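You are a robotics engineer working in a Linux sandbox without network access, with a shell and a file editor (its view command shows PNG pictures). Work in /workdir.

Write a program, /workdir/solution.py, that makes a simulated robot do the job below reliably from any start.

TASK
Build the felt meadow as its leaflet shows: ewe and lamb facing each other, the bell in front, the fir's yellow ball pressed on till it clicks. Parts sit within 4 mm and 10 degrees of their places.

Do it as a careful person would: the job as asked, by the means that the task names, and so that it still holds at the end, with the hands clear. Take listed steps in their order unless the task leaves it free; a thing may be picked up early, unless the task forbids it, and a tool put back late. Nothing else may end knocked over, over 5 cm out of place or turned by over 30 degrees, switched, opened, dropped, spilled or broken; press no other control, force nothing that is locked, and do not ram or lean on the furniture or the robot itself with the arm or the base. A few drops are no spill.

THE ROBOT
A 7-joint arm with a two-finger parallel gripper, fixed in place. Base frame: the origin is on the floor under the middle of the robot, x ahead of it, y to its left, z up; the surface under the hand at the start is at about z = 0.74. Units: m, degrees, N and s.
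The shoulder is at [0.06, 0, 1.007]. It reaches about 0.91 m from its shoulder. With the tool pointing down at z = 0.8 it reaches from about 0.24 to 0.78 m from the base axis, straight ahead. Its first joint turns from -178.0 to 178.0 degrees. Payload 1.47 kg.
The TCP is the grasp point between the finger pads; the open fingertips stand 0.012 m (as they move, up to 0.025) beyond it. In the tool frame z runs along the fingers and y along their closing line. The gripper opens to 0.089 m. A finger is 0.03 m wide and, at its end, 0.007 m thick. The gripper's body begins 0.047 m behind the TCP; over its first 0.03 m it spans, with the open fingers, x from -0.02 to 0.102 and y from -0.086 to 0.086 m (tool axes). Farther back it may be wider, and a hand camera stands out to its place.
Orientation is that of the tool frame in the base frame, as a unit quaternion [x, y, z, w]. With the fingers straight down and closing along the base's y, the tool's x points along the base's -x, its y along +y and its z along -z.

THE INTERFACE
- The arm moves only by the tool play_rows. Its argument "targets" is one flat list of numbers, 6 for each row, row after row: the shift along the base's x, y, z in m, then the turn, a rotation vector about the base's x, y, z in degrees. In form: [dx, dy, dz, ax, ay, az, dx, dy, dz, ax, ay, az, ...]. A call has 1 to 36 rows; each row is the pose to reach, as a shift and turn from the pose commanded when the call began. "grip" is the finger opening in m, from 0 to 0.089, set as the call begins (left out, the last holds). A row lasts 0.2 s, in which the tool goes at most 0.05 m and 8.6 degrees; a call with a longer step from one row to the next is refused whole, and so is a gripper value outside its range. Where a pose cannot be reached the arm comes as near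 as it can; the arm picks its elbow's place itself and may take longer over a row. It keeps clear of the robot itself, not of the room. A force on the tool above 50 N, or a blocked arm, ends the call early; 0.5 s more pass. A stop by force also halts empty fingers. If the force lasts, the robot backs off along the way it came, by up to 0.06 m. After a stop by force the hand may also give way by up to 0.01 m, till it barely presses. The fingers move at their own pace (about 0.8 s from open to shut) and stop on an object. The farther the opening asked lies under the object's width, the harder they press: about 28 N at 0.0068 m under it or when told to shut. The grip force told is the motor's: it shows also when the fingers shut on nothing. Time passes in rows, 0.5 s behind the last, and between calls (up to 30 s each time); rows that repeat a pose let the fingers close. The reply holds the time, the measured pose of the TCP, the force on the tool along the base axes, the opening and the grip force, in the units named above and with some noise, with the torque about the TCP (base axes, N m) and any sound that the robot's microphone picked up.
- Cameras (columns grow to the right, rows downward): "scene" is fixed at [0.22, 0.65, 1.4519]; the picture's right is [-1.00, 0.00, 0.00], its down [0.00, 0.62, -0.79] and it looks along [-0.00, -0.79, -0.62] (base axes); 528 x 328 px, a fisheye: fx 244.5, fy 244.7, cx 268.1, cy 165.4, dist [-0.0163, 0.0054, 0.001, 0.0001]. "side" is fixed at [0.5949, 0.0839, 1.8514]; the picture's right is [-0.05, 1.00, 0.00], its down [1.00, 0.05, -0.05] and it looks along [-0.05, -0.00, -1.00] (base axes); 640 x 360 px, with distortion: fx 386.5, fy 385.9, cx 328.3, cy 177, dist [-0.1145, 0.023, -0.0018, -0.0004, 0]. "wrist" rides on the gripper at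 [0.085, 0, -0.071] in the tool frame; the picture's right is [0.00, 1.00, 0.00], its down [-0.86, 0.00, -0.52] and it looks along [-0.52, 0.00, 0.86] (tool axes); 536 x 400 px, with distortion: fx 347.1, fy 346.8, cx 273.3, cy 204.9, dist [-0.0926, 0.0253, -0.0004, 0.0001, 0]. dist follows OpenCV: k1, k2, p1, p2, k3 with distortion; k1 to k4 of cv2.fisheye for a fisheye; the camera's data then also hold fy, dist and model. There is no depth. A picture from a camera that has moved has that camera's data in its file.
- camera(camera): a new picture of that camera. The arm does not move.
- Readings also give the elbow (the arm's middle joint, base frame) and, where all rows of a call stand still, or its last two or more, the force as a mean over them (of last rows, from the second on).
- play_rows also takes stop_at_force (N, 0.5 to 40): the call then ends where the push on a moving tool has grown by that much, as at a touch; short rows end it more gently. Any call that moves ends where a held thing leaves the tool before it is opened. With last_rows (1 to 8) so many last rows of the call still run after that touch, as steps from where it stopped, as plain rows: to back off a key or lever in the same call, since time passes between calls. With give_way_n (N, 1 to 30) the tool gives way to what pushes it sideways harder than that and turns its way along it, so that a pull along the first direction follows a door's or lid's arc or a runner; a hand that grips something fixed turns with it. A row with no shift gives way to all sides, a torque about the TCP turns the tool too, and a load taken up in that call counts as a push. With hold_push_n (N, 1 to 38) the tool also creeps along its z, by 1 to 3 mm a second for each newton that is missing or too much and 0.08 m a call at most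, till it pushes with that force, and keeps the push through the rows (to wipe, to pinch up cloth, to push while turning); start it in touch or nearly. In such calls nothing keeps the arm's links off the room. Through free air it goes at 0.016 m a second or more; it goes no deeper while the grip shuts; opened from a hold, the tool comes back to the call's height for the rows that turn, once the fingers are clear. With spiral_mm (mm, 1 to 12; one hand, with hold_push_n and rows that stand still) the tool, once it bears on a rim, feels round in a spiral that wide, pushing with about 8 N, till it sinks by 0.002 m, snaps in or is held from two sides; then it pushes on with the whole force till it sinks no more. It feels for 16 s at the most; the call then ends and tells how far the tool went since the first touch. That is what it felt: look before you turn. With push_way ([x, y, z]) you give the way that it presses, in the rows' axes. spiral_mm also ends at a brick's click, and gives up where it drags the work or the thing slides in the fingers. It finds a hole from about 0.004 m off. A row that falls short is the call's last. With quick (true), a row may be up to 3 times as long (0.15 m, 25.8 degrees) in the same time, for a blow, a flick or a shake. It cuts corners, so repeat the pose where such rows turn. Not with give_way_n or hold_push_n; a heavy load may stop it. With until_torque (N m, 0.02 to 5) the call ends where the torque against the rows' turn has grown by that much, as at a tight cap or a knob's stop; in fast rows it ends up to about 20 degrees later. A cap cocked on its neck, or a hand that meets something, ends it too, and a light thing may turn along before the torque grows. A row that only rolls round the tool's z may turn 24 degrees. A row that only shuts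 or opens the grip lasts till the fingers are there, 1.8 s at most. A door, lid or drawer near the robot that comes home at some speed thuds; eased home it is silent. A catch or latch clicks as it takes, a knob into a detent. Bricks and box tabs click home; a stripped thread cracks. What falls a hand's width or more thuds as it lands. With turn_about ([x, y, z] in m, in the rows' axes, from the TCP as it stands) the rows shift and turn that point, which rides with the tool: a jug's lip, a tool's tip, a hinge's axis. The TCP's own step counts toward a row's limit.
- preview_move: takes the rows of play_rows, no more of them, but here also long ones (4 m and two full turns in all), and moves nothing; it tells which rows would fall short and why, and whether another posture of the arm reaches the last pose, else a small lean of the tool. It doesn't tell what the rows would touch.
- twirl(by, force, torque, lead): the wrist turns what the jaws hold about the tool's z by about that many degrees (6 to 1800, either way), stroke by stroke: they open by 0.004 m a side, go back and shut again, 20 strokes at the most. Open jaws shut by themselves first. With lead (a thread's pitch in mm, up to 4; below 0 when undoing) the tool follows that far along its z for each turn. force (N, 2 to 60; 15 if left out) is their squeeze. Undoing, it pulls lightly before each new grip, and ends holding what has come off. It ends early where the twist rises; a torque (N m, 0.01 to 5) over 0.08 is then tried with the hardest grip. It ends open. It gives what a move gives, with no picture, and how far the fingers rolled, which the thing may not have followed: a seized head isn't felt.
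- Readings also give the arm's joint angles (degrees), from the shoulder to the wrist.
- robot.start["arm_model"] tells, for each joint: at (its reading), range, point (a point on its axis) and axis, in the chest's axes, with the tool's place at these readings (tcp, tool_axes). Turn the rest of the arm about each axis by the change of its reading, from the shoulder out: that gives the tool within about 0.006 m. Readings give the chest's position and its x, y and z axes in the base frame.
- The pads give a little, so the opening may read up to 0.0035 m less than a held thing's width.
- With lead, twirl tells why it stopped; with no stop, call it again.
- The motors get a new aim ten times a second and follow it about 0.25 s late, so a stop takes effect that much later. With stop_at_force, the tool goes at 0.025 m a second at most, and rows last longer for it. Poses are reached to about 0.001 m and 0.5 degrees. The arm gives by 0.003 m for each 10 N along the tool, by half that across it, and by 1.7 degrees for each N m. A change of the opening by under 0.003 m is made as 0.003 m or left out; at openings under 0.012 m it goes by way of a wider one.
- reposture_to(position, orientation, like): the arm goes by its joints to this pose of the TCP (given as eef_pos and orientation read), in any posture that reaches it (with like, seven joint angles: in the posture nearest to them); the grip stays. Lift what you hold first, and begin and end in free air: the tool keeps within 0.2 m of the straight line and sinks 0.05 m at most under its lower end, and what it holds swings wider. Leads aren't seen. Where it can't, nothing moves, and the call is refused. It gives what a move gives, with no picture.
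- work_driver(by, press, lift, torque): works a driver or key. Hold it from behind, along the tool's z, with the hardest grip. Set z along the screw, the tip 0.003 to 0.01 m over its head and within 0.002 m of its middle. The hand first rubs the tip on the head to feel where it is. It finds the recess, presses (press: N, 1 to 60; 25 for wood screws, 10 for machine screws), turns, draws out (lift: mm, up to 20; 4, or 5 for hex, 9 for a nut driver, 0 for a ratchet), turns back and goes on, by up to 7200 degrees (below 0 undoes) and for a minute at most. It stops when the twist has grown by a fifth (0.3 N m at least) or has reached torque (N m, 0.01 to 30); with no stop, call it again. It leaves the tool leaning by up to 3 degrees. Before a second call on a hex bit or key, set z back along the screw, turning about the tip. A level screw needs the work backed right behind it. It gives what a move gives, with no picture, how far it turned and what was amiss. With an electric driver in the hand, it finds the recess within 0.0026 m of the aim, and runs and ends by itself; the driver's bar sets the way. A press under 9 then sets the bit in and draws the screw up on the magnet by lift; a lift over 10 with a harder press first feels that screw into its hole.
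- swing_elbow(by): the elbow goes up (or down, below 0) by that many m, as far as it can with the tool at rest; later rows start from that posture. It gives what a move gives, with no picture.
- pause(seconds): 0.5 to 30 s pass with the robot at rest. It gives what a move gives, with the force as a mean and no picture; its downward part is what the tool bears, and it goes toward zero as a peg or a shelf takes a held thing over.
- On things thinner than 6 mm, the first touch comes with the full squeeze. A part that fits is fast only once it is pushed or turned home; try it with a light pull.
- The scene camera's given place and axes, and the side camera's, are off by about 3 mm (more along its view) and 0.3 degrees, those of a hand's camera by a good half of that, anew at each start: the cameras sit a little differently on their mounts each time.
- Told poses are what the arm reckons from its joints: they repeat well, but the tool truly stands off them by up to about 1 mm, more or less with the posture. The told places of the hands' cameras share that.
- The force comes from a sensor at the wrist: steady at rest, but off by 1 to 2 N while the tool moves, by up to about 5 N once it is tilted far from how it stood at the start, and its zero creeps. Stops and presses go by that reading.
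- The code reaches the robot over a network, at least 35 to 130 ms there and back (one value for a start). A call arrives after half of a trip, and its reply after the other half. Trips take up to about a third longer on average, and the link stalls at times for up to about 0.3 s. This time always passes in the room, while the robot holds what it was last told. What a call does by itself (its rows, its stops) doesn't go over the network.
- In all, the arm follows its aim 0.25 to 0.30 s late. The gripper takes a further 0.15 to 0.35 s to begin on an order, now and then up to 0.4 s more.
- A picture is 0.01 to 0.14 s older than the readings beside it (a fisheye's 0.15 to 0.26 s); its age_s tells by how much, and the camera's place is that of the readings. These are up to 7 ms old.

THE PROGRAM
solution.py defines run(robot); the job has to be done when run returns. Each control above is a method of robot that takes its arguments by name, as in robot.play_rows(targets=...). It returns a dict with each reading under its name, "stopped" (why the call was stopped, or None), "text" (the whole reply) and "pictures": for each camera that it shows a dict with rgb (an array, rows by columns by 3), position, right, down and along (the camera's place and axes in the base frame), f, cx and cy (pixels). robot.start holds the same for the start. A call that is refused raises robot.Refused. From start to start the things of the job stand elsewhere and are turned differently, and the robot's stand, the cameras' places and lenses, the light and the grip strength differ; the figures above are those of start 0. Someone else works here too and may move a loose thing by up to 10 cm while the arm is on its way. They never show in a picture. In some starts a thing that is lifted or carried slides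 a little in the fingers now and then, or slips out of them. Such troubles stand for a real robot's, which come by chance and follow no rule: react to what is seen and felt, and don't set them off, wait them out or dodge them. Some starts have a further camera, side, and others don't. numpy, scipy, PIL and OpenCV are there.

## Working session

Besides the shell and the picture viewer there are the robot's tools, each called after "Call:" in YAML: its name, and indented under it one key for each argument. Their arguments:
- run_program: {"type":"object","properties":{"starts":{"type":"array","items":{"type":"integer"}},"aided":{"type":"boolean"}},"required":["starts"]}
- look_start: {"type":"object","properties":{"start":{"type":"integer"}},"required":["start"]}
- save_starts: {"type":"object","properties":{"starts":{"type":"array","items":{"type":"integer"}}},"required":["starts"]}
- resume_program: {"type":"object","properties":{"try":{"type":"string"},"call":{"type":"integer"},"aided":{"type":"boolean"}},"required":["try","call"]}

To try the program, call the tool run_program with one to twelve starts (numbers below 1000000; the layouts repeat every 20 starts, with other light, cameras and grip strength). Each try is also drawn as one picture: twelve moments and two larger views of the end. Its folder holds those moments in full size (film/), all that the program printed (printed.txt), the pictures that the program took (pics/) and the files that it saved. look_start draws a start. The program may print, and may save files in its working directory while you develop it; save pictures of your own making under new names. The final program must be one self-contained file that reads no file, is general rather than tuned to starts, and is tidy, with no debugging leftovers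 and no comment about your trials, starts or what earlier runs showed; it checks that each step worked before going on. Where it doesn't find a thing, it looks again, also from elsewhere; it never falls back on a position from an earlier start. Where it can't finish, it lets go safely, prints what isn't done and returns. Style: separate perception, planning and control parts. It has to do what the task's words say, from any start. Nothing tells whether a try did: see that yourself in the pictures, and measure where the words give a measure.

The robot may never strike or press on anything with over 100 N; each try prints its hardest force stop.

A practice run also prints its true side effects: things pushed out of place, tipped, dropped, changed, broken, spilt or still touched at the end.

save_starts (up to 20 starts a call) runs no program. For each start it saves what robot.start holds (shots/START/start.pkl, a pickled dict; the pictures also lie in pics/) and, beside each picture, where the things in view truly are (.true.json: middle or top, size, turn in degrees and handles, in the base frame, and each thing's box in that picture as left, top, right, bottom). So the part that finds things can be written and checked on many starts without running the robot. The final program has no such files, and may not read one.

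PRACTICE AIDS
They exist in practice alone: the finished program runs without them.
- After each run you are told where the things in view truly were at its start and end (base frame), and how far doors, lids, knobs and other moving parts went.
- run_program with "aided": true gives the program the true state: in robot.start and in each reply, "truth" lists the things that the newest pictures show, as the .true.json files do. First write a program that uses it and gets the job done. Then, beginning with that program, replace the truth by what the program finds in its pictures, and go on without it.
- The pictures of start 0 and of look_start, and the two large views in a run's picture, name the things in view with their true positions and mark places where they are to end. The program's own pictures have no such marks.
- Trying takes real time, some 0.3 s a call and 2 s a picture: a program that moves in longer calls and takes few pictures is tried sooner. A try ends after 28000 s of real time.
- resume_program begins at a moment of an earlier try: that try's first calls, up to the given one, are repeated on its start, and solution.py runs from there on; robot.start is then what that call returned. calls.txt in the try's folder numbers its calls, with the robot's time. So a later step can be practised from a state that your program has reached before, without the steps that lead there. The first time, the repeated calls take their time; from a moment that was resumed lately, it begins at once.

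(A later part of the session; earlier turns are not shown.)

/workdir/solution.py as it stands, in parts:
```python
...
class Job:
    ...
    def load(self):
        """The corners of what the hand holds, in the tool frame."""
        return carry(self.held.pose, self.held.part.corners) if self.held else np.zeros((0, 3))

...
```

Call:
run_program:
  starts: [635,636,637,638,639,640,641,642,643,644,645,646]
  aided: false

```text
start 635: the program ran to its end; ended at 850 s after 533 calls; force stops 0; side effects: none; picture: runs/069_start635/film.png
truly, at the start (base frame, m): meadow slab middle [0.59, 0.349, 0.761], turned -44.0 degrees; black leg middle [0.37, 0.354, 0.779], turned -44.0 degrees; black leg middle [0.402, 0.323, 0.779], turned -44.0 degrees; black leg middle [0.433, 0.292, 0.779], turned -44.0 degrees; black leg middle [0.465, 0.262, 0.779], turned -44.0 degrees; ewe body middle [0.458, 0.572, 0.785], turned 125.0 degrees; ewe head middle [0.392, 0.648, 0.763], turned 166.0 degrees; bell collar middle [0.422, 0.493, 0.76], turned -34.0 degrees; tail pompom middle [0.365, 0.422, 0.757], turned -3.0 degrees; brown leg middle [0.506, 0.222, 0.774], turned -44.0 degrees; brown leg middle [0.538, 0.191, 0.774], turned -44.0 degrees; brown leg middle [0.57, 0.16, 0.774], turned -44.0 degrees; brown leg middle [0.601, 0.13, 0.774], turned -44.0 degrees; lamb body middle [0.67, 0.048, 0.775], turned 88.0 degrees; lamb head middle [0.226, 0.484, 0.761], turned -141.0 degrees; fir trunk middle [0.7, 0.132, 0.816], turned -44.0 degrees
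truly, at the end (base frame, m): meadow slab middle [0.59, 0.349, 0.761], turned -44.0 degrees; black leg middle [0.513, 0.432, 0.785], turned -59.0 degrees; black leg middle [0.532, 0.452, 0.785], turned -44.0 degrees; ewe body middle [0.539, 0.427, 0.838], turned -44.0 degrees; ewe head middle [0.565, 0.402, 0.877], turned -44.0 degrees; bell collar middle [0.562, 0.405, 0.859], turned -44.0 degrees; tail pompom middle [0.515, 0.45, 0.86], turned -14.0 degrees; lamb body middle [0.59, 0.294, 0.818], turned 135.0 degrees; lamb head middle [0.567, 0.317, 0.844], turned 136.0 degrees; fir trunk middle [0.695, 0.297, 0.822], turned -29.0 degrees; largest fir tier middle [0.695, 0.297, 0.805], turned -33.0 degrees; large fir tier middle [0.695, 0.297, 0.825], turned -35.0 degrees; small fir tier middle [0.695, 0.297, 0.845], turned 174.0 degrees; smallest fir tier middle [0.695, 0.297, 0.865], turned -74.0 degrees; felt top ball middle [0.695, 0.297, 0.885], turned -32.0 degrees; purple project board middle [0.562, 0.321, 0.753], turned -44.0 degrees
truly, parts that move: red buttons drawer slides from 0 (shut) to 129 (open) mm: 0 at the start, 0 to 0 on the way, 0 at the end
Trouble with the ewe's head: the ewe's head is not where it was
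The meadow is built.

start 636: the program ran to its end; ended at 933 s after 575 calls; force stops 0; side effects: none; picture: runs/069_start636/film.png
truly, at the start (base frame, m): meadow slab middle [0.53, 0.347, 0.761], turned -45.0 degrees; black leg middle [0.31, 0.354, 0.779], turned -45.0 degrees; black leg middle [0.341, 0.323, 0.779], turned -45.0 degrees; black leg middle [0.373, 0.292, 0.779], turned -45.0 degrees; black leg middle [0.404, 0.261, 0.779], turned -45.0 degrees; ewe body middle [0.36, 0.634, 0.785], turned 103.0 degrees; ewe head middle [0.309, 0.544, 0.763], turned -57.0 degrees; bell collar middle [0.364, 0.492, 0.76], turned -35.0 degrees; tail pompom middle [0.22, 0.467, 0.757], turned -170.0 degrees; brown leg middle [0.445, 0.22, 0.774], turned -45.0 degrees; brown leg middle [0.476, 0.189, 0.774], turned -45.0 degrees; brown leg middle [0.507, 0.158, 0.774], turned -45.0 degrees; lamb body middle [0.65, -0.056, 0.773], turned 10.0 degrees; lamb head middle [0.278, 0.437, 0.761], turned -136.0 degrees; fir trunk middle [0.636, 0.128, 0.816], turned -45.0 degrees; largest fir tier middle [0.746, 0.124, 0.759], turned -45.0 degrees
truly, at the end (base frame, m): meadow slab middle [0.53, 0.347, 0.761], turned -45.0 degrees; black leg middle [0.455, 0.431, 0.785], turned -59.0 degrees; black leg middle [0.474, 0.45, 0.785], turned -31.0 degrees; black leg middle [0.487, 0.399, 0.785], turned -46.0 degrees; black leg middle [0.507, 0.418, 0.785], turned -31.0 degrees; ewe body middle [0.481, 0.425, 0.838], turned -45.0 degrees; ewe head middle [0.506, 0.4, 0.877], turned -46.0 degrees; bell collar middle [0.503, 0.402, 0.859], turned -45.0 degrees; tail pompom middle [0.457, 0.449, 0.86], turned 178.0 degrees; lamb body middle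 [0.529, 0.292, 0.818], turned 135.0 degrees; lamb head middle [0.506, 0.315, 0.844], turned 135.0 degrees; fir trunk middle [0.634, 0.292, 0.822], turned -30.0 degrees; largest fir tier middle [0.634, 0.293, 0.805], turned -28.0 degrees; large fir tier middle [0.634, 0.292, 0.825], turned -154.0 degrees; small fir tier middle [0.634, 0.293, 0.845], turned -77.0 degrees; smallest fir tier middle [0.634, 0.293, 0.865], turned -49.0 degrees
The meadow is built.

start 637: the program ran to its end; ended at 850 s after 538 calls; force stops 0; side effects: none; picture: runs/069_start637/film.png
truly, at the start (base frame, m): meadow slab middle [0.424, 0.311, 0.761], turned -45.0 degrees; black leg middle [0.204, 0.319, 0.779], turned -45.0 degrees; black leg middle [0.235, 0.288, 0.779], turned -45.0 degrees; black leg middle [0.267, 0.257, 0.779], turned -45.0 degrees; black leg middle [0.298, 0.226, 0.779], turned -45.0 degrees; ewe body middle [0.32, 0.525, 0.785], turned -88.0 degrees; ewe head middle [0.093, 0.429, 0.763], turned 113.0 degrees; bell collar middle [0.258, 0.457, 0.76], turned -35.0 degrees; tail pompom middle [0.159, 0.361, 0.757], turned -50.0 degrees; brown leg middle [0.339, 0.185, 0.774], turned -45.0 degrees; brown leg middle [0.37, 0.153, 0.774], turned -45.0 degrees; brown leg middle [0.401, 0.122, 0.774], turned -45.0 degrees; brown leg middle [0.432, 0.091, 0.774], turned -45.0 degrees; lamb body middle [0.536, -0.065, 0.775], turned 111.0 degrees; lamb head middle [0.213, 0.39, 0.761], turned 106.0 degrees; fir trunk middle [0.53, 0.092, 0.816], turned -45.0 degrees
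truly, at the end (base frame, m): meadow slab middle [0.424, 0.311, 0.761], turned -45.0 degrees; black leg middle [0.349, 0.396, 0.785], turned -61.0 degrees; black leg middle [0.368, 0.414, 0.785], turned -46.0 degrees; black leg middle [0.381, 0.363, 0.785], turned -46.0 degrees; black leg middle [0.401, 0.382, 0.785], turned -48.0 degrees; ewe body middle [0.375, 0.389, 0.838], turned -46.0 degrees; ewe head middle [0.4, 0.363, 0.877], turned -46.0 degrees; bell collar middle [0.396, 0.366, 0.859], turned -46.0 degrees; tail pompom middle [0.351, 0.413, 0.86], turned -58.0 degrees; brown leg middle [0.401, 0.263, 0.78], turned -45.0 degrees; lamb body middle [0.423, 0.256, 0.818], turned 135.0 degrees; lamb head middle [0.4, 0.279, 0.844], turned 135.0 degrees; fir trunk middle [0.528, 0.257, 0.822], turned -33.0 degrees; largest fir tier middle [0.529, 0.257, 0.805], turned -18.0 degrees; large fir tier middle [0.529, 0.257, 0.825], turned -18.0 degrees; small fir tier middle [0.529, 0.257, 0.845], turned 36.0 degrees
The meadow is built.

start 638: the program ran to its end; ended at 816 s after 516 calls; force stops 0; side effects: none; picture: runs/069_start638/film.png
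truly, at the start (base frame, m): meadow slab middle [0.53, 0.205, 0.761], turned -45.0 degrees; black leg middle [0.31, 0.213, 0.779], turned -45.0 degrees; black leg middle [0.341, 0.182, 0.779], turned -45.0 degrees; black leg middle [0.373, 0.151, 0.779], turned -45.0 degrees; black leg middle [0.404, 0.12, 0.779], turned -45.0 degrees; ewe body middle [0.364, 0.482, 0.785], turned -180.0 degrees; ewe head middle [0.213, 0.384, 0.763], turned -135.0 degrees; bell collar middle [0.364, 0.351, 0.76], turned -35.0 degrees; tail pompom middle [0.398, 0.404, 0.757], turned 151.0 degrees; brown leg middle [0.445, 0.079, 0.774], turned -45.0 degrees; brown leg middle [0.476, 0.048, 0.774], turned -45.0 degrees; brown leg middle [0.507, 0.016, 0.774], turned -45.0 degrees; brown leg middle [0.538, -0.015, 0.774], turned -45.0 degrees; lamb body middle [0.587, -0.112, 0.775], turned -77.0 degrees; lamb head middle [0.236, 0.304, 0.761], turned -90.0 degrees; fir trunk middle [0.636, -0.014, 0.816], turned -45.0 degrees
truly, at the end (base frame, m): meadow slab middle [0.53, 0.205, 0.761], turned -45.0 degrees; black leg middle [0.455, 0.29, 0.785], turned -61.0 degrees; black leg middle [0.474, 0.309, 0.785], turned -30.0 degrees; black leg middle [0.487, 0.257, 0.785], turned -45.0 degrees; black leg middle [0.506, 0.276, 0.785], turned -16.0 degrees; ewe body middle [0.481, 0.284, 0.838], turned -45.0 degrees; ewe head middle [0.506, 0.258, 0.877], turned -46.0 degrees; bell collar middle [0.503, 0.262, 0.859], turned -45.0 degrees; tail pompom middle [0.456, 0.308, 0.86], turned 141.0 degrees; lamb body middle [0.529, 0.15, 0.818], turned 135.0 degrees; lamb head middle [0.506, 0.174, 0.844], turned 135.0 degrees; fir trunk middle [0.634, 0.151, 0.822], turned -36.0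 degrees; largest fir tier middle [0.634, 0.151, 0.805], turned -58.0 degrees; large fir tier middle [0.634, 0.151, 0.825], turned 51.0 degrees; small fir tier middle [0.634, 0.152, 0.845], turned -156.0 degrees; smallest fir tier middle [0.634, 0.151, 0.865], turned -34.0 degrees
The meadow is built.

start 639: the program ran to its end; ended at 931 s after 582 calls; force stops 0; side effects: none; picture: runs/069_start639/film.png
truly, at the start (base frame, m): meadow slab middle [0.53, 0.205, 0.761], turned -45.0 degrees; black leg middle [0.31, 0.213, 0.779], turned -45.0 degrees; black leg middle [0.342, 0.182, 0.779], turned -45.0 degrees; black leg middle [0.373, 0.151, 0.779], turned -45.0 degrees; black leg middle [0.404, 0.12, 0.779], turned -45.0 degrees; ewe body middle [0.419, 0.406, 0.785], turned 117.0 degrees; ewe head middle [0.183, 0.318, 0.763], turned 62.0 degrees; bell collar middle [0.364, 0.351, 0.76], turned -35.0 degrees; tail pompom middle [0.238, 0.276, 0.757], turned -20.0 degrees; brown leg middle [0.445, 0.078, 0.774], turned -45.0 degrees; brown leg middle [0.476, 0.047, 0.774], turned -45.0 degrees; brown leg middle [0.507, 0.016, 0.774], turned -45.0 degrees; brown leg middle [0.538, -0.015, 0.774], turned -45.0 degrees; lamb body middle [0.653, -0.136, 0.775], turned -120.0 degrees; lamb head middle [0.262, 0.468, 0.757], turned 174.0 degrees; fir trunk middle [0.636, -0.014, 0.816], turned -45.0 degrees
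truly, at the end (base frame, m): meadow slab middle [0.53, 0.205, 0.761], turned -45.0 degrees; black leg middle [0.455, 0.289, 0.785], turned -36.0 degrees; black leg middle [0.474, 0.309, 0.785], turned -30.0 degrees; black leg middle [0.488, 0.257, 0.785], turned -46.0 degrees; black leg middle [0.507, 0.276, 0.785], turned -15.0 degrees; ewe body middle [0.481, 0.283, 0.838], turned -45.0 degrees; ewe head middle [0.507, 0.257, 0.877], turned -46.0 degrees; bell collar middle [0.503, 0.26, 0.859], turned -45.0 degrees; tail pompom middle [0.457, 0.307, 0.86], turned -39.0 degrees; lamb body middle [0.529, 0.15, 0.818], turned 135.0 degrees; lamb head middle [0.506, 0.174, 0.844], turned 135.0 degrees; fir trunk middle [0.634, 0.151, 0.822], turned -30.0 degrees; largest fir tier middle [0.635, 0.151, 0.805], turned -37.0 degrees; large fir tier middle [0.635, 0.151, 0.825], turned -23.0 degrees; small fir tier middle [0.635, 0.15, 0.845], turned 147.0 degrees; smallest fir tier middle [0.635, 0.151, 0.865], turned -119.0 degrees
Trouble with the brown leg: stopped in row 7: the held thing left the tool; the commanded pose is now the measured one
Trouble with the largest tier: the largest tier is not where it was
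Trouble with the yellow ball: the grip on the yellow ball is not as planned
The meadow is built.

start 640: the program ran to its end; ended at 1018 s after 576 calls; force stops 0; side effects: none; picture: runs/069_start640/film.png
truly, at the start (base frame, m): meadow slab middle [0.566, 0.17, 0.761], turned -45.0 degrees; black leg middle [0.346, 0.178, 0.779], turned -45.0 degrees; black leg middle [0.377, 0.147, 0.779], turned -45.0 degrees; black leg middle [0.408, 0.115, 0.779], turned -45.0 degrees; black leg middle [0.439, 0.084, 0.779], turned -45.0 degrees; ewe body middle [0.4, 0.443, 0.785], turned 157.0 degrees; ewe head middle [0.307, 0.394, 0.763], turned -164.0 degrees; bell collar middle [0.4, 0.316, 0.76], turned -35.0 degrees; tail pompom middle [0.37, 0.231, 0.757], turned -113.0 degrees; brown leg middle [0.48, 0.043, 0.774], turned -45.0 degrees; brown leg middle [0.511, 0.012, 0.774], turned -45.0 degrees; brown leg middle [0.542, -0.019, 0.774], turned -45.0 degrees; brown leg middle [0.573, -0.05, 0.774], turned -45.0 degrees; lamb body middle [0.712, -0.208, 0.773], turned -79.0 degrees; lamb head middle [0.221, 0.346, 0.759], turned 1.0 degrees; fir trunk middle [0.672, -0.049, 0.816], turned -45.0 degrees
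truly, at the end (base frame, m): meadow slab middle [0.566, 0.17, 0.761], turned -45.0 degrees; ewe body middle [0.517, 0.248, 0.838], turned -45.0 degrees; ewe head middle [0.542, 0.223, 0.877], turned -44.0 degrees; bell collar middle [0.539, 0.226, 0.859], turned -45.0 degrees; tail pompom middle [0.493, 0.271, 0.86], turned -121.0 degrees; lamb body middle [0.565, 0.115, 0.818], turned 135.0 degrees; lamb head middle [0.541, 0.137, 0.844], turned 135.0 degrees; fir trunk middle [0.669, 0.116, 0.822], turned -30.0 degrees; largest fir tier middle [0.669, 0.116, 0.805], turned -38.0 degrees; large fir tier middle [0.67, 0.116, 0.825], turned -38.0 degrees; small fir tier middle [0.67, 0.116, 0.845], turned 96.0 degrees; smallest fir tier middle [0.669, 0.116, 0.865], turned 7.0 degrees; felt top ball middle [0.669, 0.116, 0.885], turned 95.0 degrees; purple project board middle [0.537, 0.142, 0.753], turned -45.0 degrees; leaflet middle [0.739, 0.343, 0.873], turned -45.0 degrees
Trouble with the ewe's head: stopped in row 10: the held thing left the tool; the commanded pose is now the measured one
The meadow is built.

start 641: the program ran to its end; ended at 871 s after 531 calls; force stops 0; side effects: none; picture: runs/069_start641/film.png
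truly, at the start (base frame, m): meadow slab middle [0.566, 0.24, 0.761], turned -45.0 degrees; black leg middle [0.346, 0.248, 0.779], turned -45.0 degrees; black leg middle [0.377, 0.217, 0.779], turned -45.0 degrees; black leg middle [0.408, 0.186, 0.779], turned -45.0 degrees; black leg middle [0.439, 0.155, 0.779], turned -45.0 degrees; ewe body middle [0.448, 0.471, 0.785], turned 22.0 degrees; ewe head middle [0.352, 0.51, 0.763], turned -179.0 degrees; bell collar middle [0.4, 0.386, 0.76], turned -35.0 degrees; tail pompom middle [0.325, 0.276, 0.757], turned 149.0 degrees; brown leg middle [0.48, 0.114, 0.774], turned -45.0 degrees; brown leg middle [0.511, 0.083, 0.774], turned -45.0 degrees; brown leg middle [0.542, 0.052, 0.774], turned -45.0 degrees; brown leg middle [0.573, 0.021, 0.774], turned -45.0 degrees; lamb body middle [0.665, -0.127, 0.775], turned -68.0 degrees; lamb head middle [0.235, 0.386, 0.761], turned -44.0 degrees; fir trunk middle [0.672, 0.021, 0.816], turned -45.0 degrees
truly, at the end (base frame, m): meadow slab middle [0.566, 0.24, 0.761], turned -45.0 degrees; black leg middle [0.49, 0.325, 0.785], turned -60.0 degrees; black leg middle [0.509, 0.344, 0.785], turned -30.0 degrees; black leg middle [0.523, 0.292, 0.785], turned -46.0 degrees; black leg middle [0.542, 0.311, 0.785], turned -15.0 degrees; ewe body middle [0.517, 0.318, 0.838], turned -46.0 degrees; ewe head middle [0.542, 0.293, 0.877], turned -45.0 degrees; bell collar middle [0.539, 0.296, 0.859], turned -46.0 degrees; tail pompom middle [0.493, 0.342, 0.86], turned 145.0 degrees; lamb body middle [0.565, 0.185, 0.818], turned 135.0 degrees; lamb head middle [0.542, 0.208, 0.844], turned 134.0 degrees; fir trunk middle [0.669, 0.186, 0.822], turned -31.0 degrees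; largest fir tier middle [0.669, 0.186, 0.805], turned -36.0 degrees; large fir tier middle [0.67, 0.186, 0.825], turned -43.0 degrees; small fir tier middle [0.67, 0.187, 0.845], turned -25.0 degrees; smallest fir tier middle [0.67, 0.186, 0.865], turned 59.0 degrees
The meadow is built.

start 642: the program ran to its end; ended at 899 s after 580 calls; force stops 0; side effects: none; picture: runs/069_start642/film.png
truly, at the start (base frame, m): meadow slab middle [0.53, 0.417, 0.761], turned -45.0 degrees; black leg middle [0.31, 0.425, 0.779], turned -45.0 degrees; black leg middle [0.341, 0.394, 0.779], turned -45.0 degrees; black leg middle [0.373, 0.363, 0.779], turned -45.0 degrees; black leg middle [0.404, 0.332, 0.779], turned -45.0 degrees; ewe body middle [0.424, 0.62, 0.785], turned -120.0 degrees; ewe head middle [0.291, 0.715, 0.76], turned 139.0 degrees; bell collar middle [0.364, 0.563, 0.76], turned -35.0 degrees; tail pompom middle [0.329, 0.459, 0.757], turned -53.0 degrees; brown leg middle [0.538, 0.197, 0.774], turned -45.0 degrees; lamb body middle [0.66, 0.065, 0.775], turned -101.0 degrees; lamb head middle [0.298, 0.512, 0.761], turned 138.0 degrees; fir trunk middle [0.636, 0.198, 0.816], turned -45.0 degrees; largest fir tier middle [0.746, 0.195, 0.759], turned -45.0 degrees; large fir tier middle [0.764, 0.315, 0.759], turned -79.0 degrees; small fir tier middle [0.848, 0.219, 0.757], turned 155.0 degrees
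truly, at the end (base frame, m): meadow slab middle [0.53, 0.417, 0.761], turned -45.0 degrees; black leg middle [0.455, 0.502, 0.785], turned -59.0 degrees; black leg middle [0.474, 0.521, 0.785], turned -47.0 degrees; black leg middle [0.487, 0.469, 0.785], turned -46.0 degrees; black leg middle [0.507, 0.488, 0.785], turned -47.0 degrees; ewe body middle [0.481, 0.496, 0.838], turned -46.0 degrees; ewe head middle [0.506, 0.47, 0.877], turned -46.0 degrees; bell collar middle [0.503, 0.473, 0.859], turned -45.0 degrees; tail pompom middle [0.457, 0.52, 0.86], turned -68.0 degrees; lamb body middle [0.529, 0.362, 0.818], turned 135.0 degrees; lamb head middle [0.506, 0.385, 0.844], turned 134.0 degrees; fir trunk middle [0.634, 0.363, 0.822], turned -29.0 degrees; largest fir tier middle [0.635, 0.363, 0.805], turned -26.0 degrees; large fir tier middle [0.635, 0.363, 0.825], turned -65.0 degrees; small fir tier middle [0.634, 0.363, 0.845], turned -74.0 degrees; smallest fir tier middle [0.634, 0.364, 0.865], turned 53.0 degrees
The meadow is built.

start 643: the program ran to its end; ended at 878 s after 535 calls; force stops 0; side effects: none; picture: runs/069_start643/film.png
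truly, at the start (base frame, m): meadow slab middle [0.456, 0.318, 0.761], turned 140.0 degrees; black leg middle [0.204, 0.319, 0.779], turned -45.0 degrees; black leg middle [0.235, 0.288, 0.779], turned -45.0 degrees; black leg middle [0.266, 0.257, 0.779], turned -45.0 degrees; black leg middle [0.298, 0.226, 0.779], turned -45.0 degrees; ewe body middle [0.257, 0.604, 0.785], turned 141.0 degrees; ewe head middle [0.12, 0.538, 0.759], turned -104.0 degrees; bell collar middle [0.258, 0.457, 0.76], turned -35.0 degrees; tail pompom middle [0.208, 0.45, 0.757], turned 158.0 degrees; brown leg middle [0.339, 0.185, 0.774], turned -45.0 degrees; brown leg middle [0.37, 0.154, 0.774], turned -45.0 degrees; brown leg middle [0.401, 0.122, 0.774], turned -45.0 degrees; brown leg middle [0.432, 0.091, 0.774], turned -45.0 degrees; lamb body middle [0.53, -0.041, 0.775], turned 160.0 degrees; lamb head middle [0.081, 0.45, 0.761], turned -42.0 degrees; fir trunk middle [0.53, 0.092, 0.816], turned -45.0 degrees
truly, at the end (base frame, m): meadow slab middle [0.456, 0.318, 0.761], turned 140.0 degrees; black leg middle [0.538, 0.24, 0.785], turned -85.0 degrees; black leg middle [0.521, 0.219, 0.785], turned -55.0 degrees; black leg middle [0.503, 0.27, 0.785], turned -55.0 degrees; black leg middle [0.486, 0.249, 0.785], turned -55.0 degrees; ewe body middle [0.513, 0.244, 0.838], turned 141.0 degrees; ewe head middle [0.485, 0.267, 0.877], turned 142.0 degrees; bell collar middle [0.488, 0.264, 0.859], turned 140.0 degrees; tail pompom middle [0.539, 0.223, 0.86], turned 99.0 degrees; lamb body middle [0.453, 0.373, 0.818], turned -40.0 degrees; lamb head middle [0.478, 0.352, 0.844], turned -40.0 degrees; largest fir tier middle [0.348, 0.363, 0.805], turned 2.0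 degrees; large fir tier middle [0.348, 0.363, 0.825], turned -13.0 degrees; small fir tier middle [0.348, 0.363, 0.845], turned -83.0 degrees; smallest fir tier middle [0.348, 0.363, 0.865], turned 4.0 degrees; felt top ball middle [0.348, 0.363, 0.885], turned -4.0 degrees
The meadow is built.

start 644: the program ran to its end; ended at 1018 s after 421 calls; force stops 0; side effects: none; picture: runs/069_start644/film.png
truly, at the start (base frame, m): meadow slab middle [0.46, 0.276, 0.761], turned -45.0 degrees; black leg middle [0.24, 0.284, 0.779], turned -45.0 degrees; black leg middle [0.271, 0.252, 0.779], turned -45.0 degrees; black leg middle [0.302, 0.221, 0.779], turned -45.0 degrees; black leg middle [0.333, 0.19, 0.779], turned -45.0 degrees; ewe body middle [0.284, 0.569, 0.785], turned -19.0 degrees; ewe head middle [0.176, 0.529, 0.756], turned 41.0 degrees; bell collar middle [0.294, 0.422, 0.76], turned -35.0 degrees; tail pompom middle [0.29, 0.363, 0.757], turned -8.0 degrees; brown leg middle [0.405, 0.118, 0.774], turned -45.0 degrees; brown leg middle [0.436, 0.087, 0.774], turned -45.0 degrees; brown leg middle [0.467, 0.056, 0.774], turned -45.0 degrees; lamb body middle [0.571, -0.115, 0.775], turned 66.0 degrees; lamb head middle [0.207, 0.339, 0.761], turned -60.0 degrees; fir trunk middle [0.566, 0.057, 0.816], turned -45.0 degrees; largest fir tier middle [0.675, 0.053, 0.759], turned -45.0 degrees
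truly, at the end (base frame, m): meadow slab middle [0.46, 0.276, 0.761], turned -45.0 degrees; black leg middle [0.384, 0.36, 0.785], turned -56.0 degrees; black leg middle [0.403, 0.379, 0.785], turned -46.0 degrees; black leg middle [0.417, 0.328, 0.785], turned -46.0 degrees; black leg middle [0.436, 0.347, 0.785], turned -13.0 degrees; ewe body middle [0.284, 0.569, 0.785], turned -19.0 degrees; ewe head middle [0.176, 0.529, 0.756], turned 41.0 degrees; bell collar middle [0.294, 0.422, 0.76], turned -35.0 degrees; tail pompom middle [0.29, 0.363, 0.757], turned -8.0 degrees; brown leg middle [0.475, 0.218, 0.78], turned -178.0 degrees; brown leg middle [0.436, 0.228, 0.78], turned -30.0 degrees; brown leg middle [0.451, 0.243, 0.78], turned -44.0 degrees; brown leg middle [0.461, 0.203, 0.78], turned -13.0 degrees; lamb body middle [0.571, -0.115, 0.775], turned 66.0 degrees; lamb head middle [0.207, 0.339, 0.761], turned -60.0 degrees; fir trunk middle [0.566, 0.057, 0.816], turned -45.0 degrees
Trouble with the brown leg: the brown leg is not where it was
Trouble with the brown leg: stopped in row 5: the held thing left the tool; the commanded pose is now the measured one
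Trouble with the ewe's body: the ewe's body is not where it was
Trouble with the ewe's body: the ewe's body is not where it was
Trouble with the ewe's body: there is no place to look from
Trouble with the ewe's body: there is no place to look from
Trouble with the ewe's body: there is no place to look from
Trouble with the ewe's body: there is no place to look from
Trouble with the ewe's body: there is no place to look from
Trouble with the ewe's body: there is no place to look from
Trouble with the ewe's body: there is no place to look from
Trouble with the ewe's body: there is no place to look from
Trouble with the ewe's body: there is no place to look from
Trouble with the ewe's body: there is no place to look from
Trouble with the ewe's body: there is no place to look from
Trouble with the ewe's body: there is no place to look from
Trouble with the ewe's body: there is no place to look from
Trouble with the ewe's body: there is no place to look from
Trouble with the ewe's body: there is no place to look from
Trouble with the ewe's body: there is no place to look from
Trouble with the ewe's body: there is no place to look from
Trouble with the ewe's body: there is no place to look from
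Stopped: the ewe's body could not be put in its place
Not done: ewe's body, lamb's body, tail pompom, collar, ewe's head, lamb's head, trunk, largest tier, large tier, small tier, smallest tier, yellow ball

start 645: the program ran to its end; ended at 872 s after 556 calls; force stops 0; side effects: none; picture: runs/069_start645/film.png
truly, at the start (base frame, m): meadow slab middle [0.566, 0.311, 0.761], turned -45.0 degrees; black leg middle [0.346, 0.319, 0.779], turned -45.0 degrees; black leg middle [0.377, 0.288, 0.779], turned -45.0 degrees; black leg middle [0.408, 0.257, 0.779], turned -45.0 degrees; black leg middle [0.439, 0.226, 0.779], turned -45.0 degrees; ewe body middle [0.418, 0.582, 0.785], turned 47.0 degrees; ewe head middle [0.337, 0.505, 0.763], turned 106.0 degrees; bell collar middle [0.4, 0.457, 0.76], turned -35.0 degrees; tail pompom middle [0.445, 0.531, 0.757], turned 22.0 degrees; lamb body middle [0.622, 0.015, 0.775], turned 17.0 degrees; lamb head middle [0.264, 0.397, 0.761], turned 123.0 degrees; fir trunk middle [0.672, 0.092, 0.816], turned -45.0 degrees; largest fir tier middle [0.781, 0.089, 0.759], turned -45.0 degrees; large fir tier middle [0.804, 0.216, 0.759], turned 27.0 degrees; small fir tier middle [0.887, 0.111, 0.756], turned 175.0 degrees; smallest fir tier middle [0.704, 0.128, 0.759], turned 175.0 degrees
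truly, at the end (base frame, m): meadow slab middle [0.566, 0.311, 0.761], turned -45.0 degrees; black leg middle [0.49, 0.396, 0.785], turned -60.0 degrees; black leg middle [0.509, 0.415, 0.785], turned -45.0 degrees; black leg middle [0.523, 0.363, 0.785], turned -45.0 degrees; black leg middle [0.542, 0.383, 0.785], turned -15.0 degrees; ewe body middle [0.516, 0.389, 0.838], turned -45.0 degrees; ewe head middle [0.542, 0.364, 0.877], turned -45.0 degrees; bell collar middle [0.539, 0.367, 0.859], turned -45.0 degrees; tail pompom middle [0.492, 0.413, 0.86], turned 14.0 degrees; lamb body middle [0.564, 0.256, 0.818], turned 135.0 degrees; lamb head middle [0.541, 0.28, 0.844], turned 135.0 degrees; fir trunk middle [0.669, 0.257, 0.822], turned -31.0 degrees; largest fir tier middle [0.669, 0.257, 0.805], turned -25.0 degrees; large fir tier middle [0.67, 0.257, 0.825], turned 29.0 degrees; small fir tier middle [0.669, 0.258, 0.845], turned 175.0 degrees; smallest fir tier middle [0.669, 0.258, 0.865], turned -173.0 degrees
Trouble with the ewe's head: the ewe's head is not where it was
The meadow is built.

start 646: the program ran to its end; ended at 913 s after 557 calls; force stops 0; side effects: none; picture: runs/069_start646/film.png
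truly, at the start (base frame, m): meadow slab middle [0.495, 0.311, 0.761], turned -45.0 degrees; black leg middle [0.275, 0.319, 0.779], turned -45.0 degrees; black leg middle [0.306, 0.288, 0.779], turned -45.0 degrees; black leg middle [0.337, 0.257, 0.779], turned -45.0 degrees; black leg middle [0.368, 0.226, 0.779], turned -45.0 degrees; ewe body middle [0.35, 0.555, 0.785], turned -37.0 degrees; ewe head middle [0.179, 0.475, 0.763], turned -14.0 degrees; bell collar middle [0.329, 0.457, 0.76], turned -35.0 degrees; tail pompom middle [0.297, 0.413, 0.757], turned 4.0 degrees; brown leg middle [0.409, 0.185, 0.774], turned -45.0 degrees; brown leg middle [0.44, 0.154, 0.774], turned -45.0 degrees; brown leg middle [0.472, 0.123, 0.774], turned -45.0 degrees; brown leg middle [0.503, 0.091, 0.774], turned -45.0 degrees; lamb body middle [0.594, -0.044, 0.775], turned 156.0 degrees; lamb head middle [0.272, 0.621, 0.757], turned -72.0 degrees; fir trunk middle [0.601, 0.092, 0.816], turned -45.0 degrees
truly, at the end (base frame, m): meadow slab middle [0.495, 0.311, 0.761], turned -45.0 degrees; black leg middle [0.419, 0.396, 0.785], turned -60.0 degrees; black leg middle [0.439, 0.415, 0.785], turned -46.0 degrees; black leg middle [0.452, 0.363, 0.785], turned -45.0 degrees; black leg middle [0.471, 0.382, 0.785], turned -30.0 degrees; ewe body middle [0.445, 0.39, 0.838], turned -45.0 degrees; ewe head middle [0.47, 0.364, 0.877], turned -45.0 degrees; bell collar middle [0.467, 0.367, 0.859], turned -45.0 degrees; tail pompom middle [0.421, 0.414, 0.86], turned 0.0 degrees; brown leg middle [0.472, 0.263, 0.78], turned -45.0 degrees; brown leg middle [0.486, 0.278, 0.78], turned 0.0 degrees; brown leg middle [0.496, 0.239, 0.78], turned -30.0 degrees;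 brown leg middle [0.511, 0.253, 0.78], turned -31.0 degrees; lamb body middle [0.493, 0.256, 0.818], turned 136.0 degrees; lamb head middle [0.47, 0.279, 0.844], turned 136.0 degrees; fir trunk middle [0.599, 0.257, 0.822], turned -32.0 degrees
Trouble with the smallest tier: the smallest tier is not where it was
The meadow is built.
```

```bash
cd /workdir && md5sum solution.py && python - <<'E'
import glob, json, cv2, numpy as np
fs = sorted(glob.glob('runs/069_start644/pics/*_wrist.png'), key=lambda f:int(f.split('/')[-1].split('_')[0]))
print(len(fs))
for i,f in enumerate(fs[:75]):
    j=json.load(open(f.replace('.png','.json')))
    p,a=np.array(j['position']),np.array(j['along'])
    print(i,f.split('/')[-1][:3], np.round(p,3), np.round(a,2), np.round(p+a*(0.77-p[2])/a[2],3)[:2])
E
```

```text
87daec9cb56bb68a21bdb38dadf27c0b  solution.py
113
0 000 [ 0.348 -0.164  1.112] [ 0.52  0.   -0.86] [ 0.555 -0.164]
1 004 [0.501 0.158 1.318] [ 0.04  0.02 -1.  ] [0.521 0.167]
2 006 [0.65  0.016 1.128] [-0. -0. -1.] [0.649 0.015]
3 008 [0.542 0.122 1.128] [ 0. -0. -1.] [0.543 0.122]
4 011 [0.422 0.242 1.128] [-0. -0. -1.] [0.421 0.241]
5 013 [0.301 0.363 1.128] [-0. -0. -1.] [0.3   0.362]
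6 015 [0.18  0.482 1.128] [ 0. -0. -1.] [0.182 0.482]
7 018 [0.546 0.226 1.053] [-0.3   0.17 -0.94] [0.457 0.276]
8 020 [0.487 0.307 1.069] [-0.1  -0.1  -0.99] [0.458 0.277]
9 023 [0.406 0.366 1.053] [ 0.17 -0.29 -0.94] [0.458 0.277]
10 027 [0.217 0.362 0.928] [ 0.13 -0.49 -0.86] [0.241 0.273]
11 037 [0.38  0.441 0.936] [ 0.01 -0.52 -0.86] [0.382 0.341]
12 056 [0.468 0.395 0.933] [-0.49 -0.21 -0.85] [0.374 0.355]
13 060 [0.344 0.293 0.926] [-0.46 -0.26 -0.85] [0.26  0.246]
14 071 [0.469 0.42  0.937] [-0.44 -0.27 -0.86] [0.385 0.367]
15 085 [0.393 0.471 0.932] [ 0.05 -0.53 -0.85] [0.402 0.369]
16 089 [0.298 0.303 0.927] [ 0.01 -0.51 -0.86] [0.3  0.21]
17 098 [0.416 0.409 0.934] [ 0.01 -0.53 -0.85] [0.417 0.306]
18 114 [0.5   0.364 0.932] [-0.49 -0.21 -0.85] [0.406 0.323]
19 117 [0.412 0.209 0.928] [-0.49 -0.12 -0.86] [0.322 0.186]
20 126 [0.489 0.404 0.934] [-0.36 -0.38 -0.85] [0.42  0.331]
21 136 [0.521 0.312 0.932] [-0.5   0.19 -0.85] [0.425 0.348]
22 139 [0.447 0.102 0.918] [-0.46  0.27 -0.85] [0.367 0.149]
23 142 [0.489 0.093 0.918] [-0.52  0.14 -0.84] [0.398 0.118]
24 151 [0.521 0.229 0.928] [-0.52 -0.01 -0.85] [0.424 0.226]
25 167 [0.474 0.312 0.928] [-0.22 -0.48 -0.85] [0.434 0.223]
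26 170 [0.5   0.147 0.92 ] [-0.38 -0.35 -0.86] [0.433 0.085]
27 179 [0.495 0.321 0.929] [-0.26 -0.45 -0.86] [0.446 0.238]
28 189 [0.534 0.208 0.928] [-0.49  0.19 -0.85] [0.443 0.243]
29 193 [ 0.528 -0.006  0.919] [-0.38  0.37 -0.85] [0.462 0.059]
30 204 [0.541 0.181 0.93 ] [-0.5   0.13 -0.86] [0.449 0.205]
31 223 [0.52  0.276 0.927] [-0.34 -0.41 -0.85] [0.457 0.2  ]
32 227 [0.439 0.215 0.917] [-0.39 -0.38 -0.84] [0.372 0.148]
33 235 [0.537 0.284 0.927] [-0.36 -0.38 -0.85] [0.471 0.215]
34 237 [0.65  0.014 1.128] [-0. -0. -1.] [0.648 0.013]
35 240 [0.543 0.119 1.128] [ 0.  0. -1.] [0.543 0.119]
36 242 [0.422 0.24  1.128] [-0. -0. -1.] [0.421 0.239]
37 244 [0.301 0.359 1.128] [-0. -0. -1.] [0.3   0.359]
38 246 [0.181 0.48  1.128] [-0.01 -0.   -1.  ] [0.179 0.479]
39 252 [0.345 0.388 1.032] [-0.21 -0.04 -0.98] [0.289 0.378]
40 255 [0.265 0.434 1.032] [ 0.07 -0.2  -0.98] [0.284 0.382]
41 257 [0.194 0.546 0.937] [ 0.15 -0.44 -0.88] [0.223 0.463]
42 260 [0.212 0.444 0.931] [ 0.22  0.19 -0.96] [0.249 0.476]
43 286 [0.59  0.288 0.839] [-0.84 -0.49 -0.24] [0.348 0.145]
44 296 [0.466 0.311 0.928] [ 0.05 -0.53 -0.85] [0.476 0.212]
45 299 [0.283 0.664 0.96 ] [-0.01 -0.47 -0.88] [0.28  0.562]
46 302 [0.202 0.596 0.941] [ 0.49 -0.15 -0.86] [0.299 0.565]
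47 305 [0.372 0.499 0.953] [-0.42  0.32 -0.85] [0.281 0.567]
48 309 [0.348 0.642 0.96 ] [-0.29 -0.37 -0.88] [0.285 0.563]
49 312 [0.365 0.544 0.941] [-0.49  0.17 -0.86] [0.267 0.577]
50 315 [0.173 0.576 0.956] [ 0.53 -0.03 -0.85] [0.289 0.57 ]
51 319 [0.342 0.589 1.033] [-0.2  -0.07 -0.98] [0.29  0.571]
52 321 [0.256 0.622 1.032] [ 0.1  -0.18 -0.98] [0.283 0.573]
53 323 [0.18  0.479 1.079] [-0.  0. -1.] [0.18  0.479]
54 325 [0.301 0.359 1.078] [ 0.  0. -1.] [0.301 0.359]
55 327 [0.422 0.24  1.078] [ 0. -0. -1.] [0.422 0.24 ]
56 329 [0.543 0.12  1.078] [-0.  0. -1.] [0.543 0.12 ]
57 331 [0.651 0.016 1.078] [-0.  0. -1.] [0.65  0.016]
58 336 [0.65  0.015 1.128] [-0.  0. -1.] [0.649 0.016]
59 338 [0.543 0.121 1.129] [ 0. -0. -1.] [0.544 0.12 ]
60 340 [0.421 0.241 1.129] [ 0. -0. -1.] [0.422 0.24 ]
61 343 [0.3   0.36  1.128] [ 0. -0. -1.] [0.301 0.359]
62 345 [0.179 0.479 1.129] [ 0. -0. -1.] [0.18  0.478]
63 347 [0.548 0.226 1.053] [-0.3   0.17 -0.94] [0.458 0.277]
64 349 [0.488 0.307 1.068] [-0.1  -0.1  -0.99] [0.458 0.277]
65 351 [0.407 0.366 1.053] [ 0.17 -0.3  -0.94] [0.458 0.276]
66 353 [0.61  0.19  1.051] [-0.46  0.26 -0.85] [0.456 0.277]
67 355 [0.538 0.358 1.081] [-0.24 -0.25 -0.94] [0.459 0.276]
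68 357 [0.37  0.429 1.051] [ 0.27 -0.46 -0.85] [0.46  0.276]
69 365 [0.181 0.479 1.129] [-0.  0. -1.] [0.18 0.48]
70 367 [0.302 0.359 1.128] [ 0.  0. -1.] [0.302 0.36 ]
71 369 [0.422 0.239 1.128] [ 0.  0. -1.] [0.423 0.24 ]
72 371 [0.543 0.12  1.128] [-0. -0. -1.] [0.543 0.119]
73 373 [0.65  0.015 1.129] [ 0. -0. -1.] [0.652 0.015]
74 376 [0.547 0.227 1.053] [-0.3   0.17 -0.94] [0.458 0.278]
```

View /workdir/runs/069_start644/film.png

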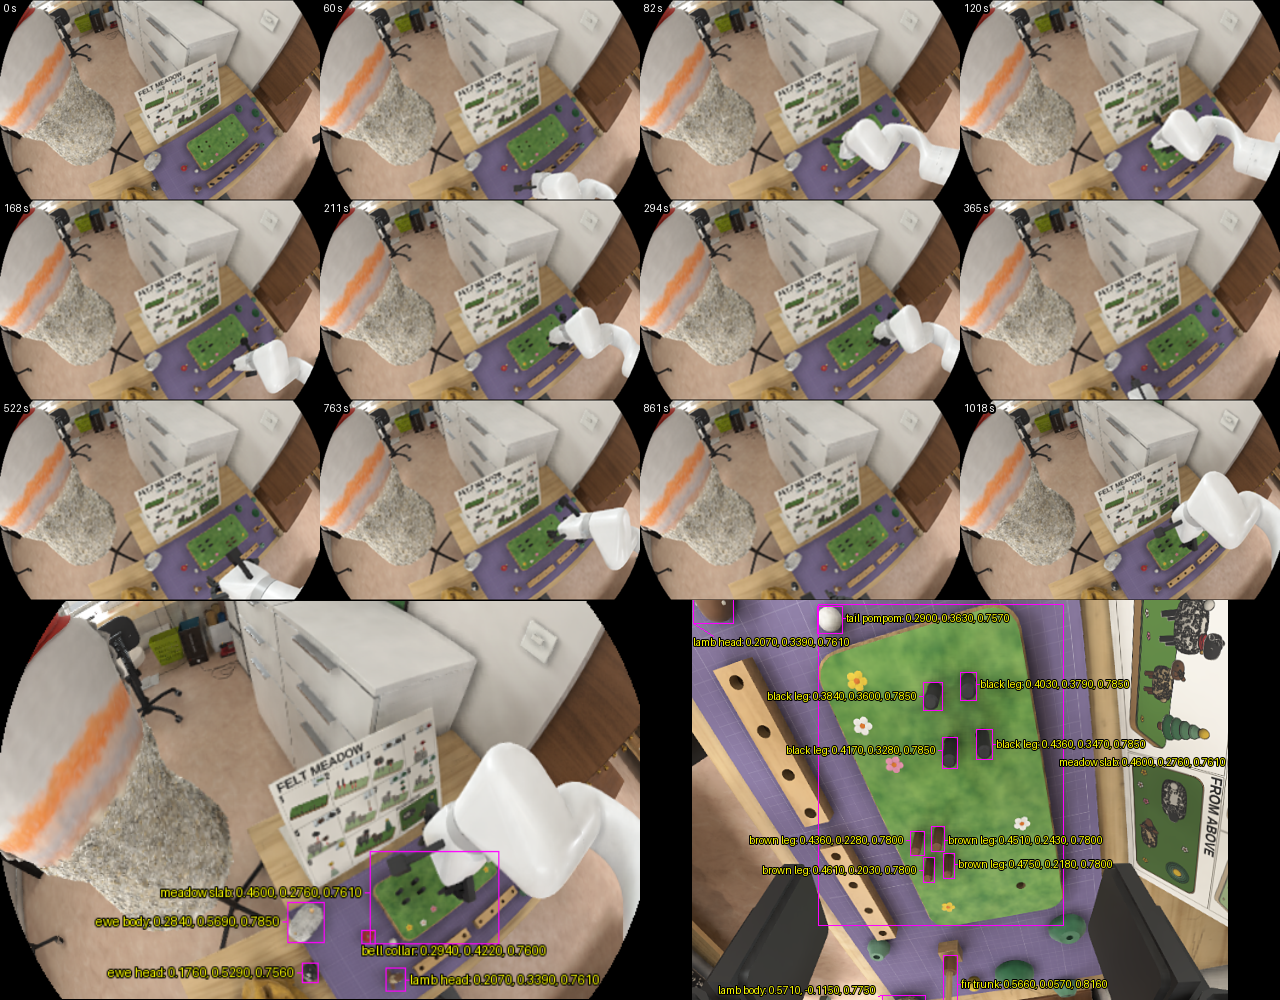

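```bash
cd /workdir && python - <<'E'
import glob, json, cv2, numpy as np
ims=[]
for n in ('015','299','302','305','309','312','315','319','321'):
    im=cv2.resize(cv2.imread(f'runs/069_start644/pics/{n}_wrist.png'),None,fx=.8,fy=.8,interpolation=cv2.INTER_AREA)
    cv2.putText(im,n,(5,22),0,.7,(0,255,255),2); ims.append(im)
cv2.imwrite('tmp/a.png',np.vstack([np.hstack(ims[i:i+3]) for i in (0,3,6)]))
E
cat runs/069_start644/pics/299_wrist.json; cat dev/lib.py; sed -n 228,275p runs/069_start644/calls.txt | tr '\n' ';'
```

```text
{"position": [0.2833, 0.6641, 0.9602], "right": [0.9996, -0.0295, 0.0003], "down": [-0.0263, -0.8812, 0.472], "along": [-0.0136, -0.4718, -0.8816], "f": 347.1, "cx": 273.3, "cy": 204.9, "fy": 346.8, "dist": [-0.0926, 0.0253, -0.0004, 0.0001, 0], "model": "radial", "age_s": 0.022}import pickle,glob,os,time,sys
_src=''.join(open(f).read() for f in sorted(glob.glob('/workdir/src/*.py')))
open('/workdir/tmp/built.py','w').write(_src); sys.path.insert(0,'/workdir/tmp')
exec(compile(_src,'/workdir/tmp/built.py','exec'))
np.set_printoptions(precision=2,suppress=True,linewidth=170)
def rd(f): return pickle.load(open(f,'rb'))
def toolpose(s): return pose(1000*np.array(s['eef_pos']),Rotation.from_quat(s['orientation']).as_matrix())
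def load(f,tone=None,mount=CAMERA):
    r=rd(f); p=r['pictures']['wrist']; s=r['state']
    v=View(p,toolpose(s),1000*s['grip_width'],board_tone(p['rgb']) if tone is None else tone,mount); v.rgb=p['rgb']; v.tool=toolpose(s); v.name=os.path.basename(f)[:-4]; v.opening=1000*s['grip_width']; return v
PAL=dict(mat=(120,80,170),grass=(110,200,60),fir=(0,100,70),wood=(230,170,70),beige=(0,220,220),brown=(130,60,20),white=(255,255,255),dark=(60,60,60),red=(255,0,0),yellow=(255,255,0),cloth=(170,130,0),shade=(0,0,120))
def labels(v):
    im=sum(v._chances[n][...,None]/255*np.array(c) for n,c in PAL.items()); im[~v.clear]=im[~v.clear]*0.5+[100,0,60]; return im.astype(np.uint8)
def crop(v,things,others=(),size=240,text='',centre=None,span=None,img=None):
    t=things[0]; uv=v.pixels(carry(t.pose,t.part.corners)); m=(uv.max(0)+uv.min(0))/2 if centre is None else centre; sc=size/(span or (uv.max(0)-uv.min(0)).max()*1.15+14)
    im=cv2.warpAffine(v.rgb if img is None else img,np.array([[-sc,0,size/2+m[0]*sc],[0,-sc,size/2+m[1]*sc]]),(size,size),flags=cv2.INTER_CUBIC)
    for t in things:
        for p,P,n in outline(v,t,in_the_way(v,t,others)):
            for q in v.pixels(P): 
                x,y=np.round(size/2-(q-m)*sc).astype(int)
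                if 0<=x<size and 0<=y<size: im[y:y+2,x:x+2]=(0,255,255)
    for k,l in enumerate(text.split('\n')): cv2.putText(im,l,(2,12+13*k),0,0.42,(255,255,0),1)
    return im
def sheet(ims,cols,out='/workdir/tmp/a.png'):
    ims=list(ims)
    while len(ims)%cols: ims.append(ims[0]*0)
    cv2.imwrite(out,np.vstack([np.hstack(ims[i:i+cols]) for i in range(0,len(ims),cols)])[...,::-1])
NAMES={'meadow slab':SLAB,'black leg':BLACK_LEG,'brown leg':BROWN_LEG,'ewe body':EWE,'lamb body':LAMB,'ewe head':EWE_HEAD,'lamb head':LAMB_HEAD,'bell collar':COLLAR,'tail pompom':POMPOM,'felt top ball':BALL,'largest fir tier':TIERS[0],'large fir tier':TIERS[1],'small fir tier':TIERS[2],'smallest fir tier':TIERS[3],'fir trunk':TRUNK}
SETS=(0,2,3,4,6,8,11,12,13,16,19)
def truth(i):
    T=rd(f'/workdir/data/{i}/things.pkl'); out={}
    for n,t in T.items():
        if n in NAMES:
            p=NAMES[n]; R=turn(UP,t['yaw']); c=(p.corners.min(0)+p.corners.max(0))/2; out[p]=Thing(p,pose(np.array(t['centre'])*1000-R@c,R)); out[p].true=t
    t=T['fir trunk']; RB=turn(UP,t['yaw']); o=np.array(t['centre'])*1000-RB@[230,-40,0]; o[2]=740; out[BOARD]=Thing(BOARD,pose(o,RB))
    return out
PARTS={p.name:p for p in [BOARD,*NAMES.values()]}
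_M={}
def mount_of(run):
    if run not in _M:
        _M[run]=CAMERA; _M[run]=calibrate([shot(run,n) for n in range(1,5)])
    return _M[run]
def shot(run,n):
    """a traced picture: view with .scene, .held, .truth"""
    r=rd(f'/workdir/runs/{run}/v{n:03d}.pkl'); p=r['picture']; p['rgb']=cv2.imdecode(p['jpg'],1); s=r['state']
    if run<'021': r['mount']=mount_of(run)
    v=View(p,toolpose(s),1000*s['grip_width'],r['tone'] if r['tone'] is not None else board_tone(p['rgb']),r['mount']); v.rgb=p['rgb']; v.tool=toolpose(s); v.r=r
    sc=v.scene=Scene(); T=[Thing(PARTS[n],q) for n,q in r['things']]; sc.tone,sc.mount=r['tone'],r['mount']
    if T:
        sc.things=[t for t in T if t.part not in (BOARD,SLAB)]; sc.lay_out(*[t for t in T if t.part in (BOARD,SLAB)]); sc.seated={SEATS[i]:T[k] for i,k in r['seated'].items()}
    v.held=r['held'] and Thing(PARTS[r['held'][0]],v.tool@r['held'][1]); v.hold=r['held'] and v.held.part.holds[r['held'][2]]
    v.truth=[t for t in r['truth'] if t['name'] in NAMES]
    return v
def full(v,things=None,text=''):
    im=v.rgb.copy(); T=(v.scene.things+([v.held] if v.held else [])) if things is None else things
    for t in T:
        for p,P,n in outline(v,t,in_the_way(v,t,v.scene.others())):
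            for x,y in v.pixels(P).round().astype(int):
                if 0<=x<536 and 0<=y<400: im[y,x]=(0,255,255)
    cv2.putText(im,text,(4,16),0,0.55,(255,255,0),1); return im
228 361.0 s play_rows;229 362.6 s play_rows;230 363.7 s play_rows;231 365.1 s play_rows;232 366.5 s play_rows;233 370.0 s play_rows;234 371.8 s play_rows;235 372.9 s reposture_to;236 374.0 s reposture_to;237 375.1 s reposture_to;238 376.2 s reposture_to;239 377.3 s reposture_to;240 378.4 s reposture_to;241 379.5 s reposture_to;242 380.5 s reposture_to;243 381.6 s reposture_to;244 382.7 s reposture_to;245 383.8 s reposture_to;246 384.9 s reposture_to;247 387.2 s play_rows;248 387.3 s camera;249 389.4 s play_rows;250 390.8 s play_rows;251 391.8 s play_rows;252 392.8 s play_rows;253 395.6 s play_rows;254 396.8 s play_rows;255 398.0 s play_rows;256 401.6 s play_rows;257 403.2 s play_rows;258 403.3 s camera;259 406.7 s play_rows;260 406.7 s camera;261 408.9 s play_rows;262 411.8 s play_rows;263 411.8 s camera;264 421.5 s play_rows;265 422.8 s play_rows;266 422.8 s camera;267 429.3 s play_rows;268 432.9 s play_rows;269 433.0 s camera;270 435.2 s play_rows;271 438.0 s play_rows;272 438.1 s camera;273 448.1 s play_rows;274 449.3 s play_rows;275 449.4 s camera;
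```

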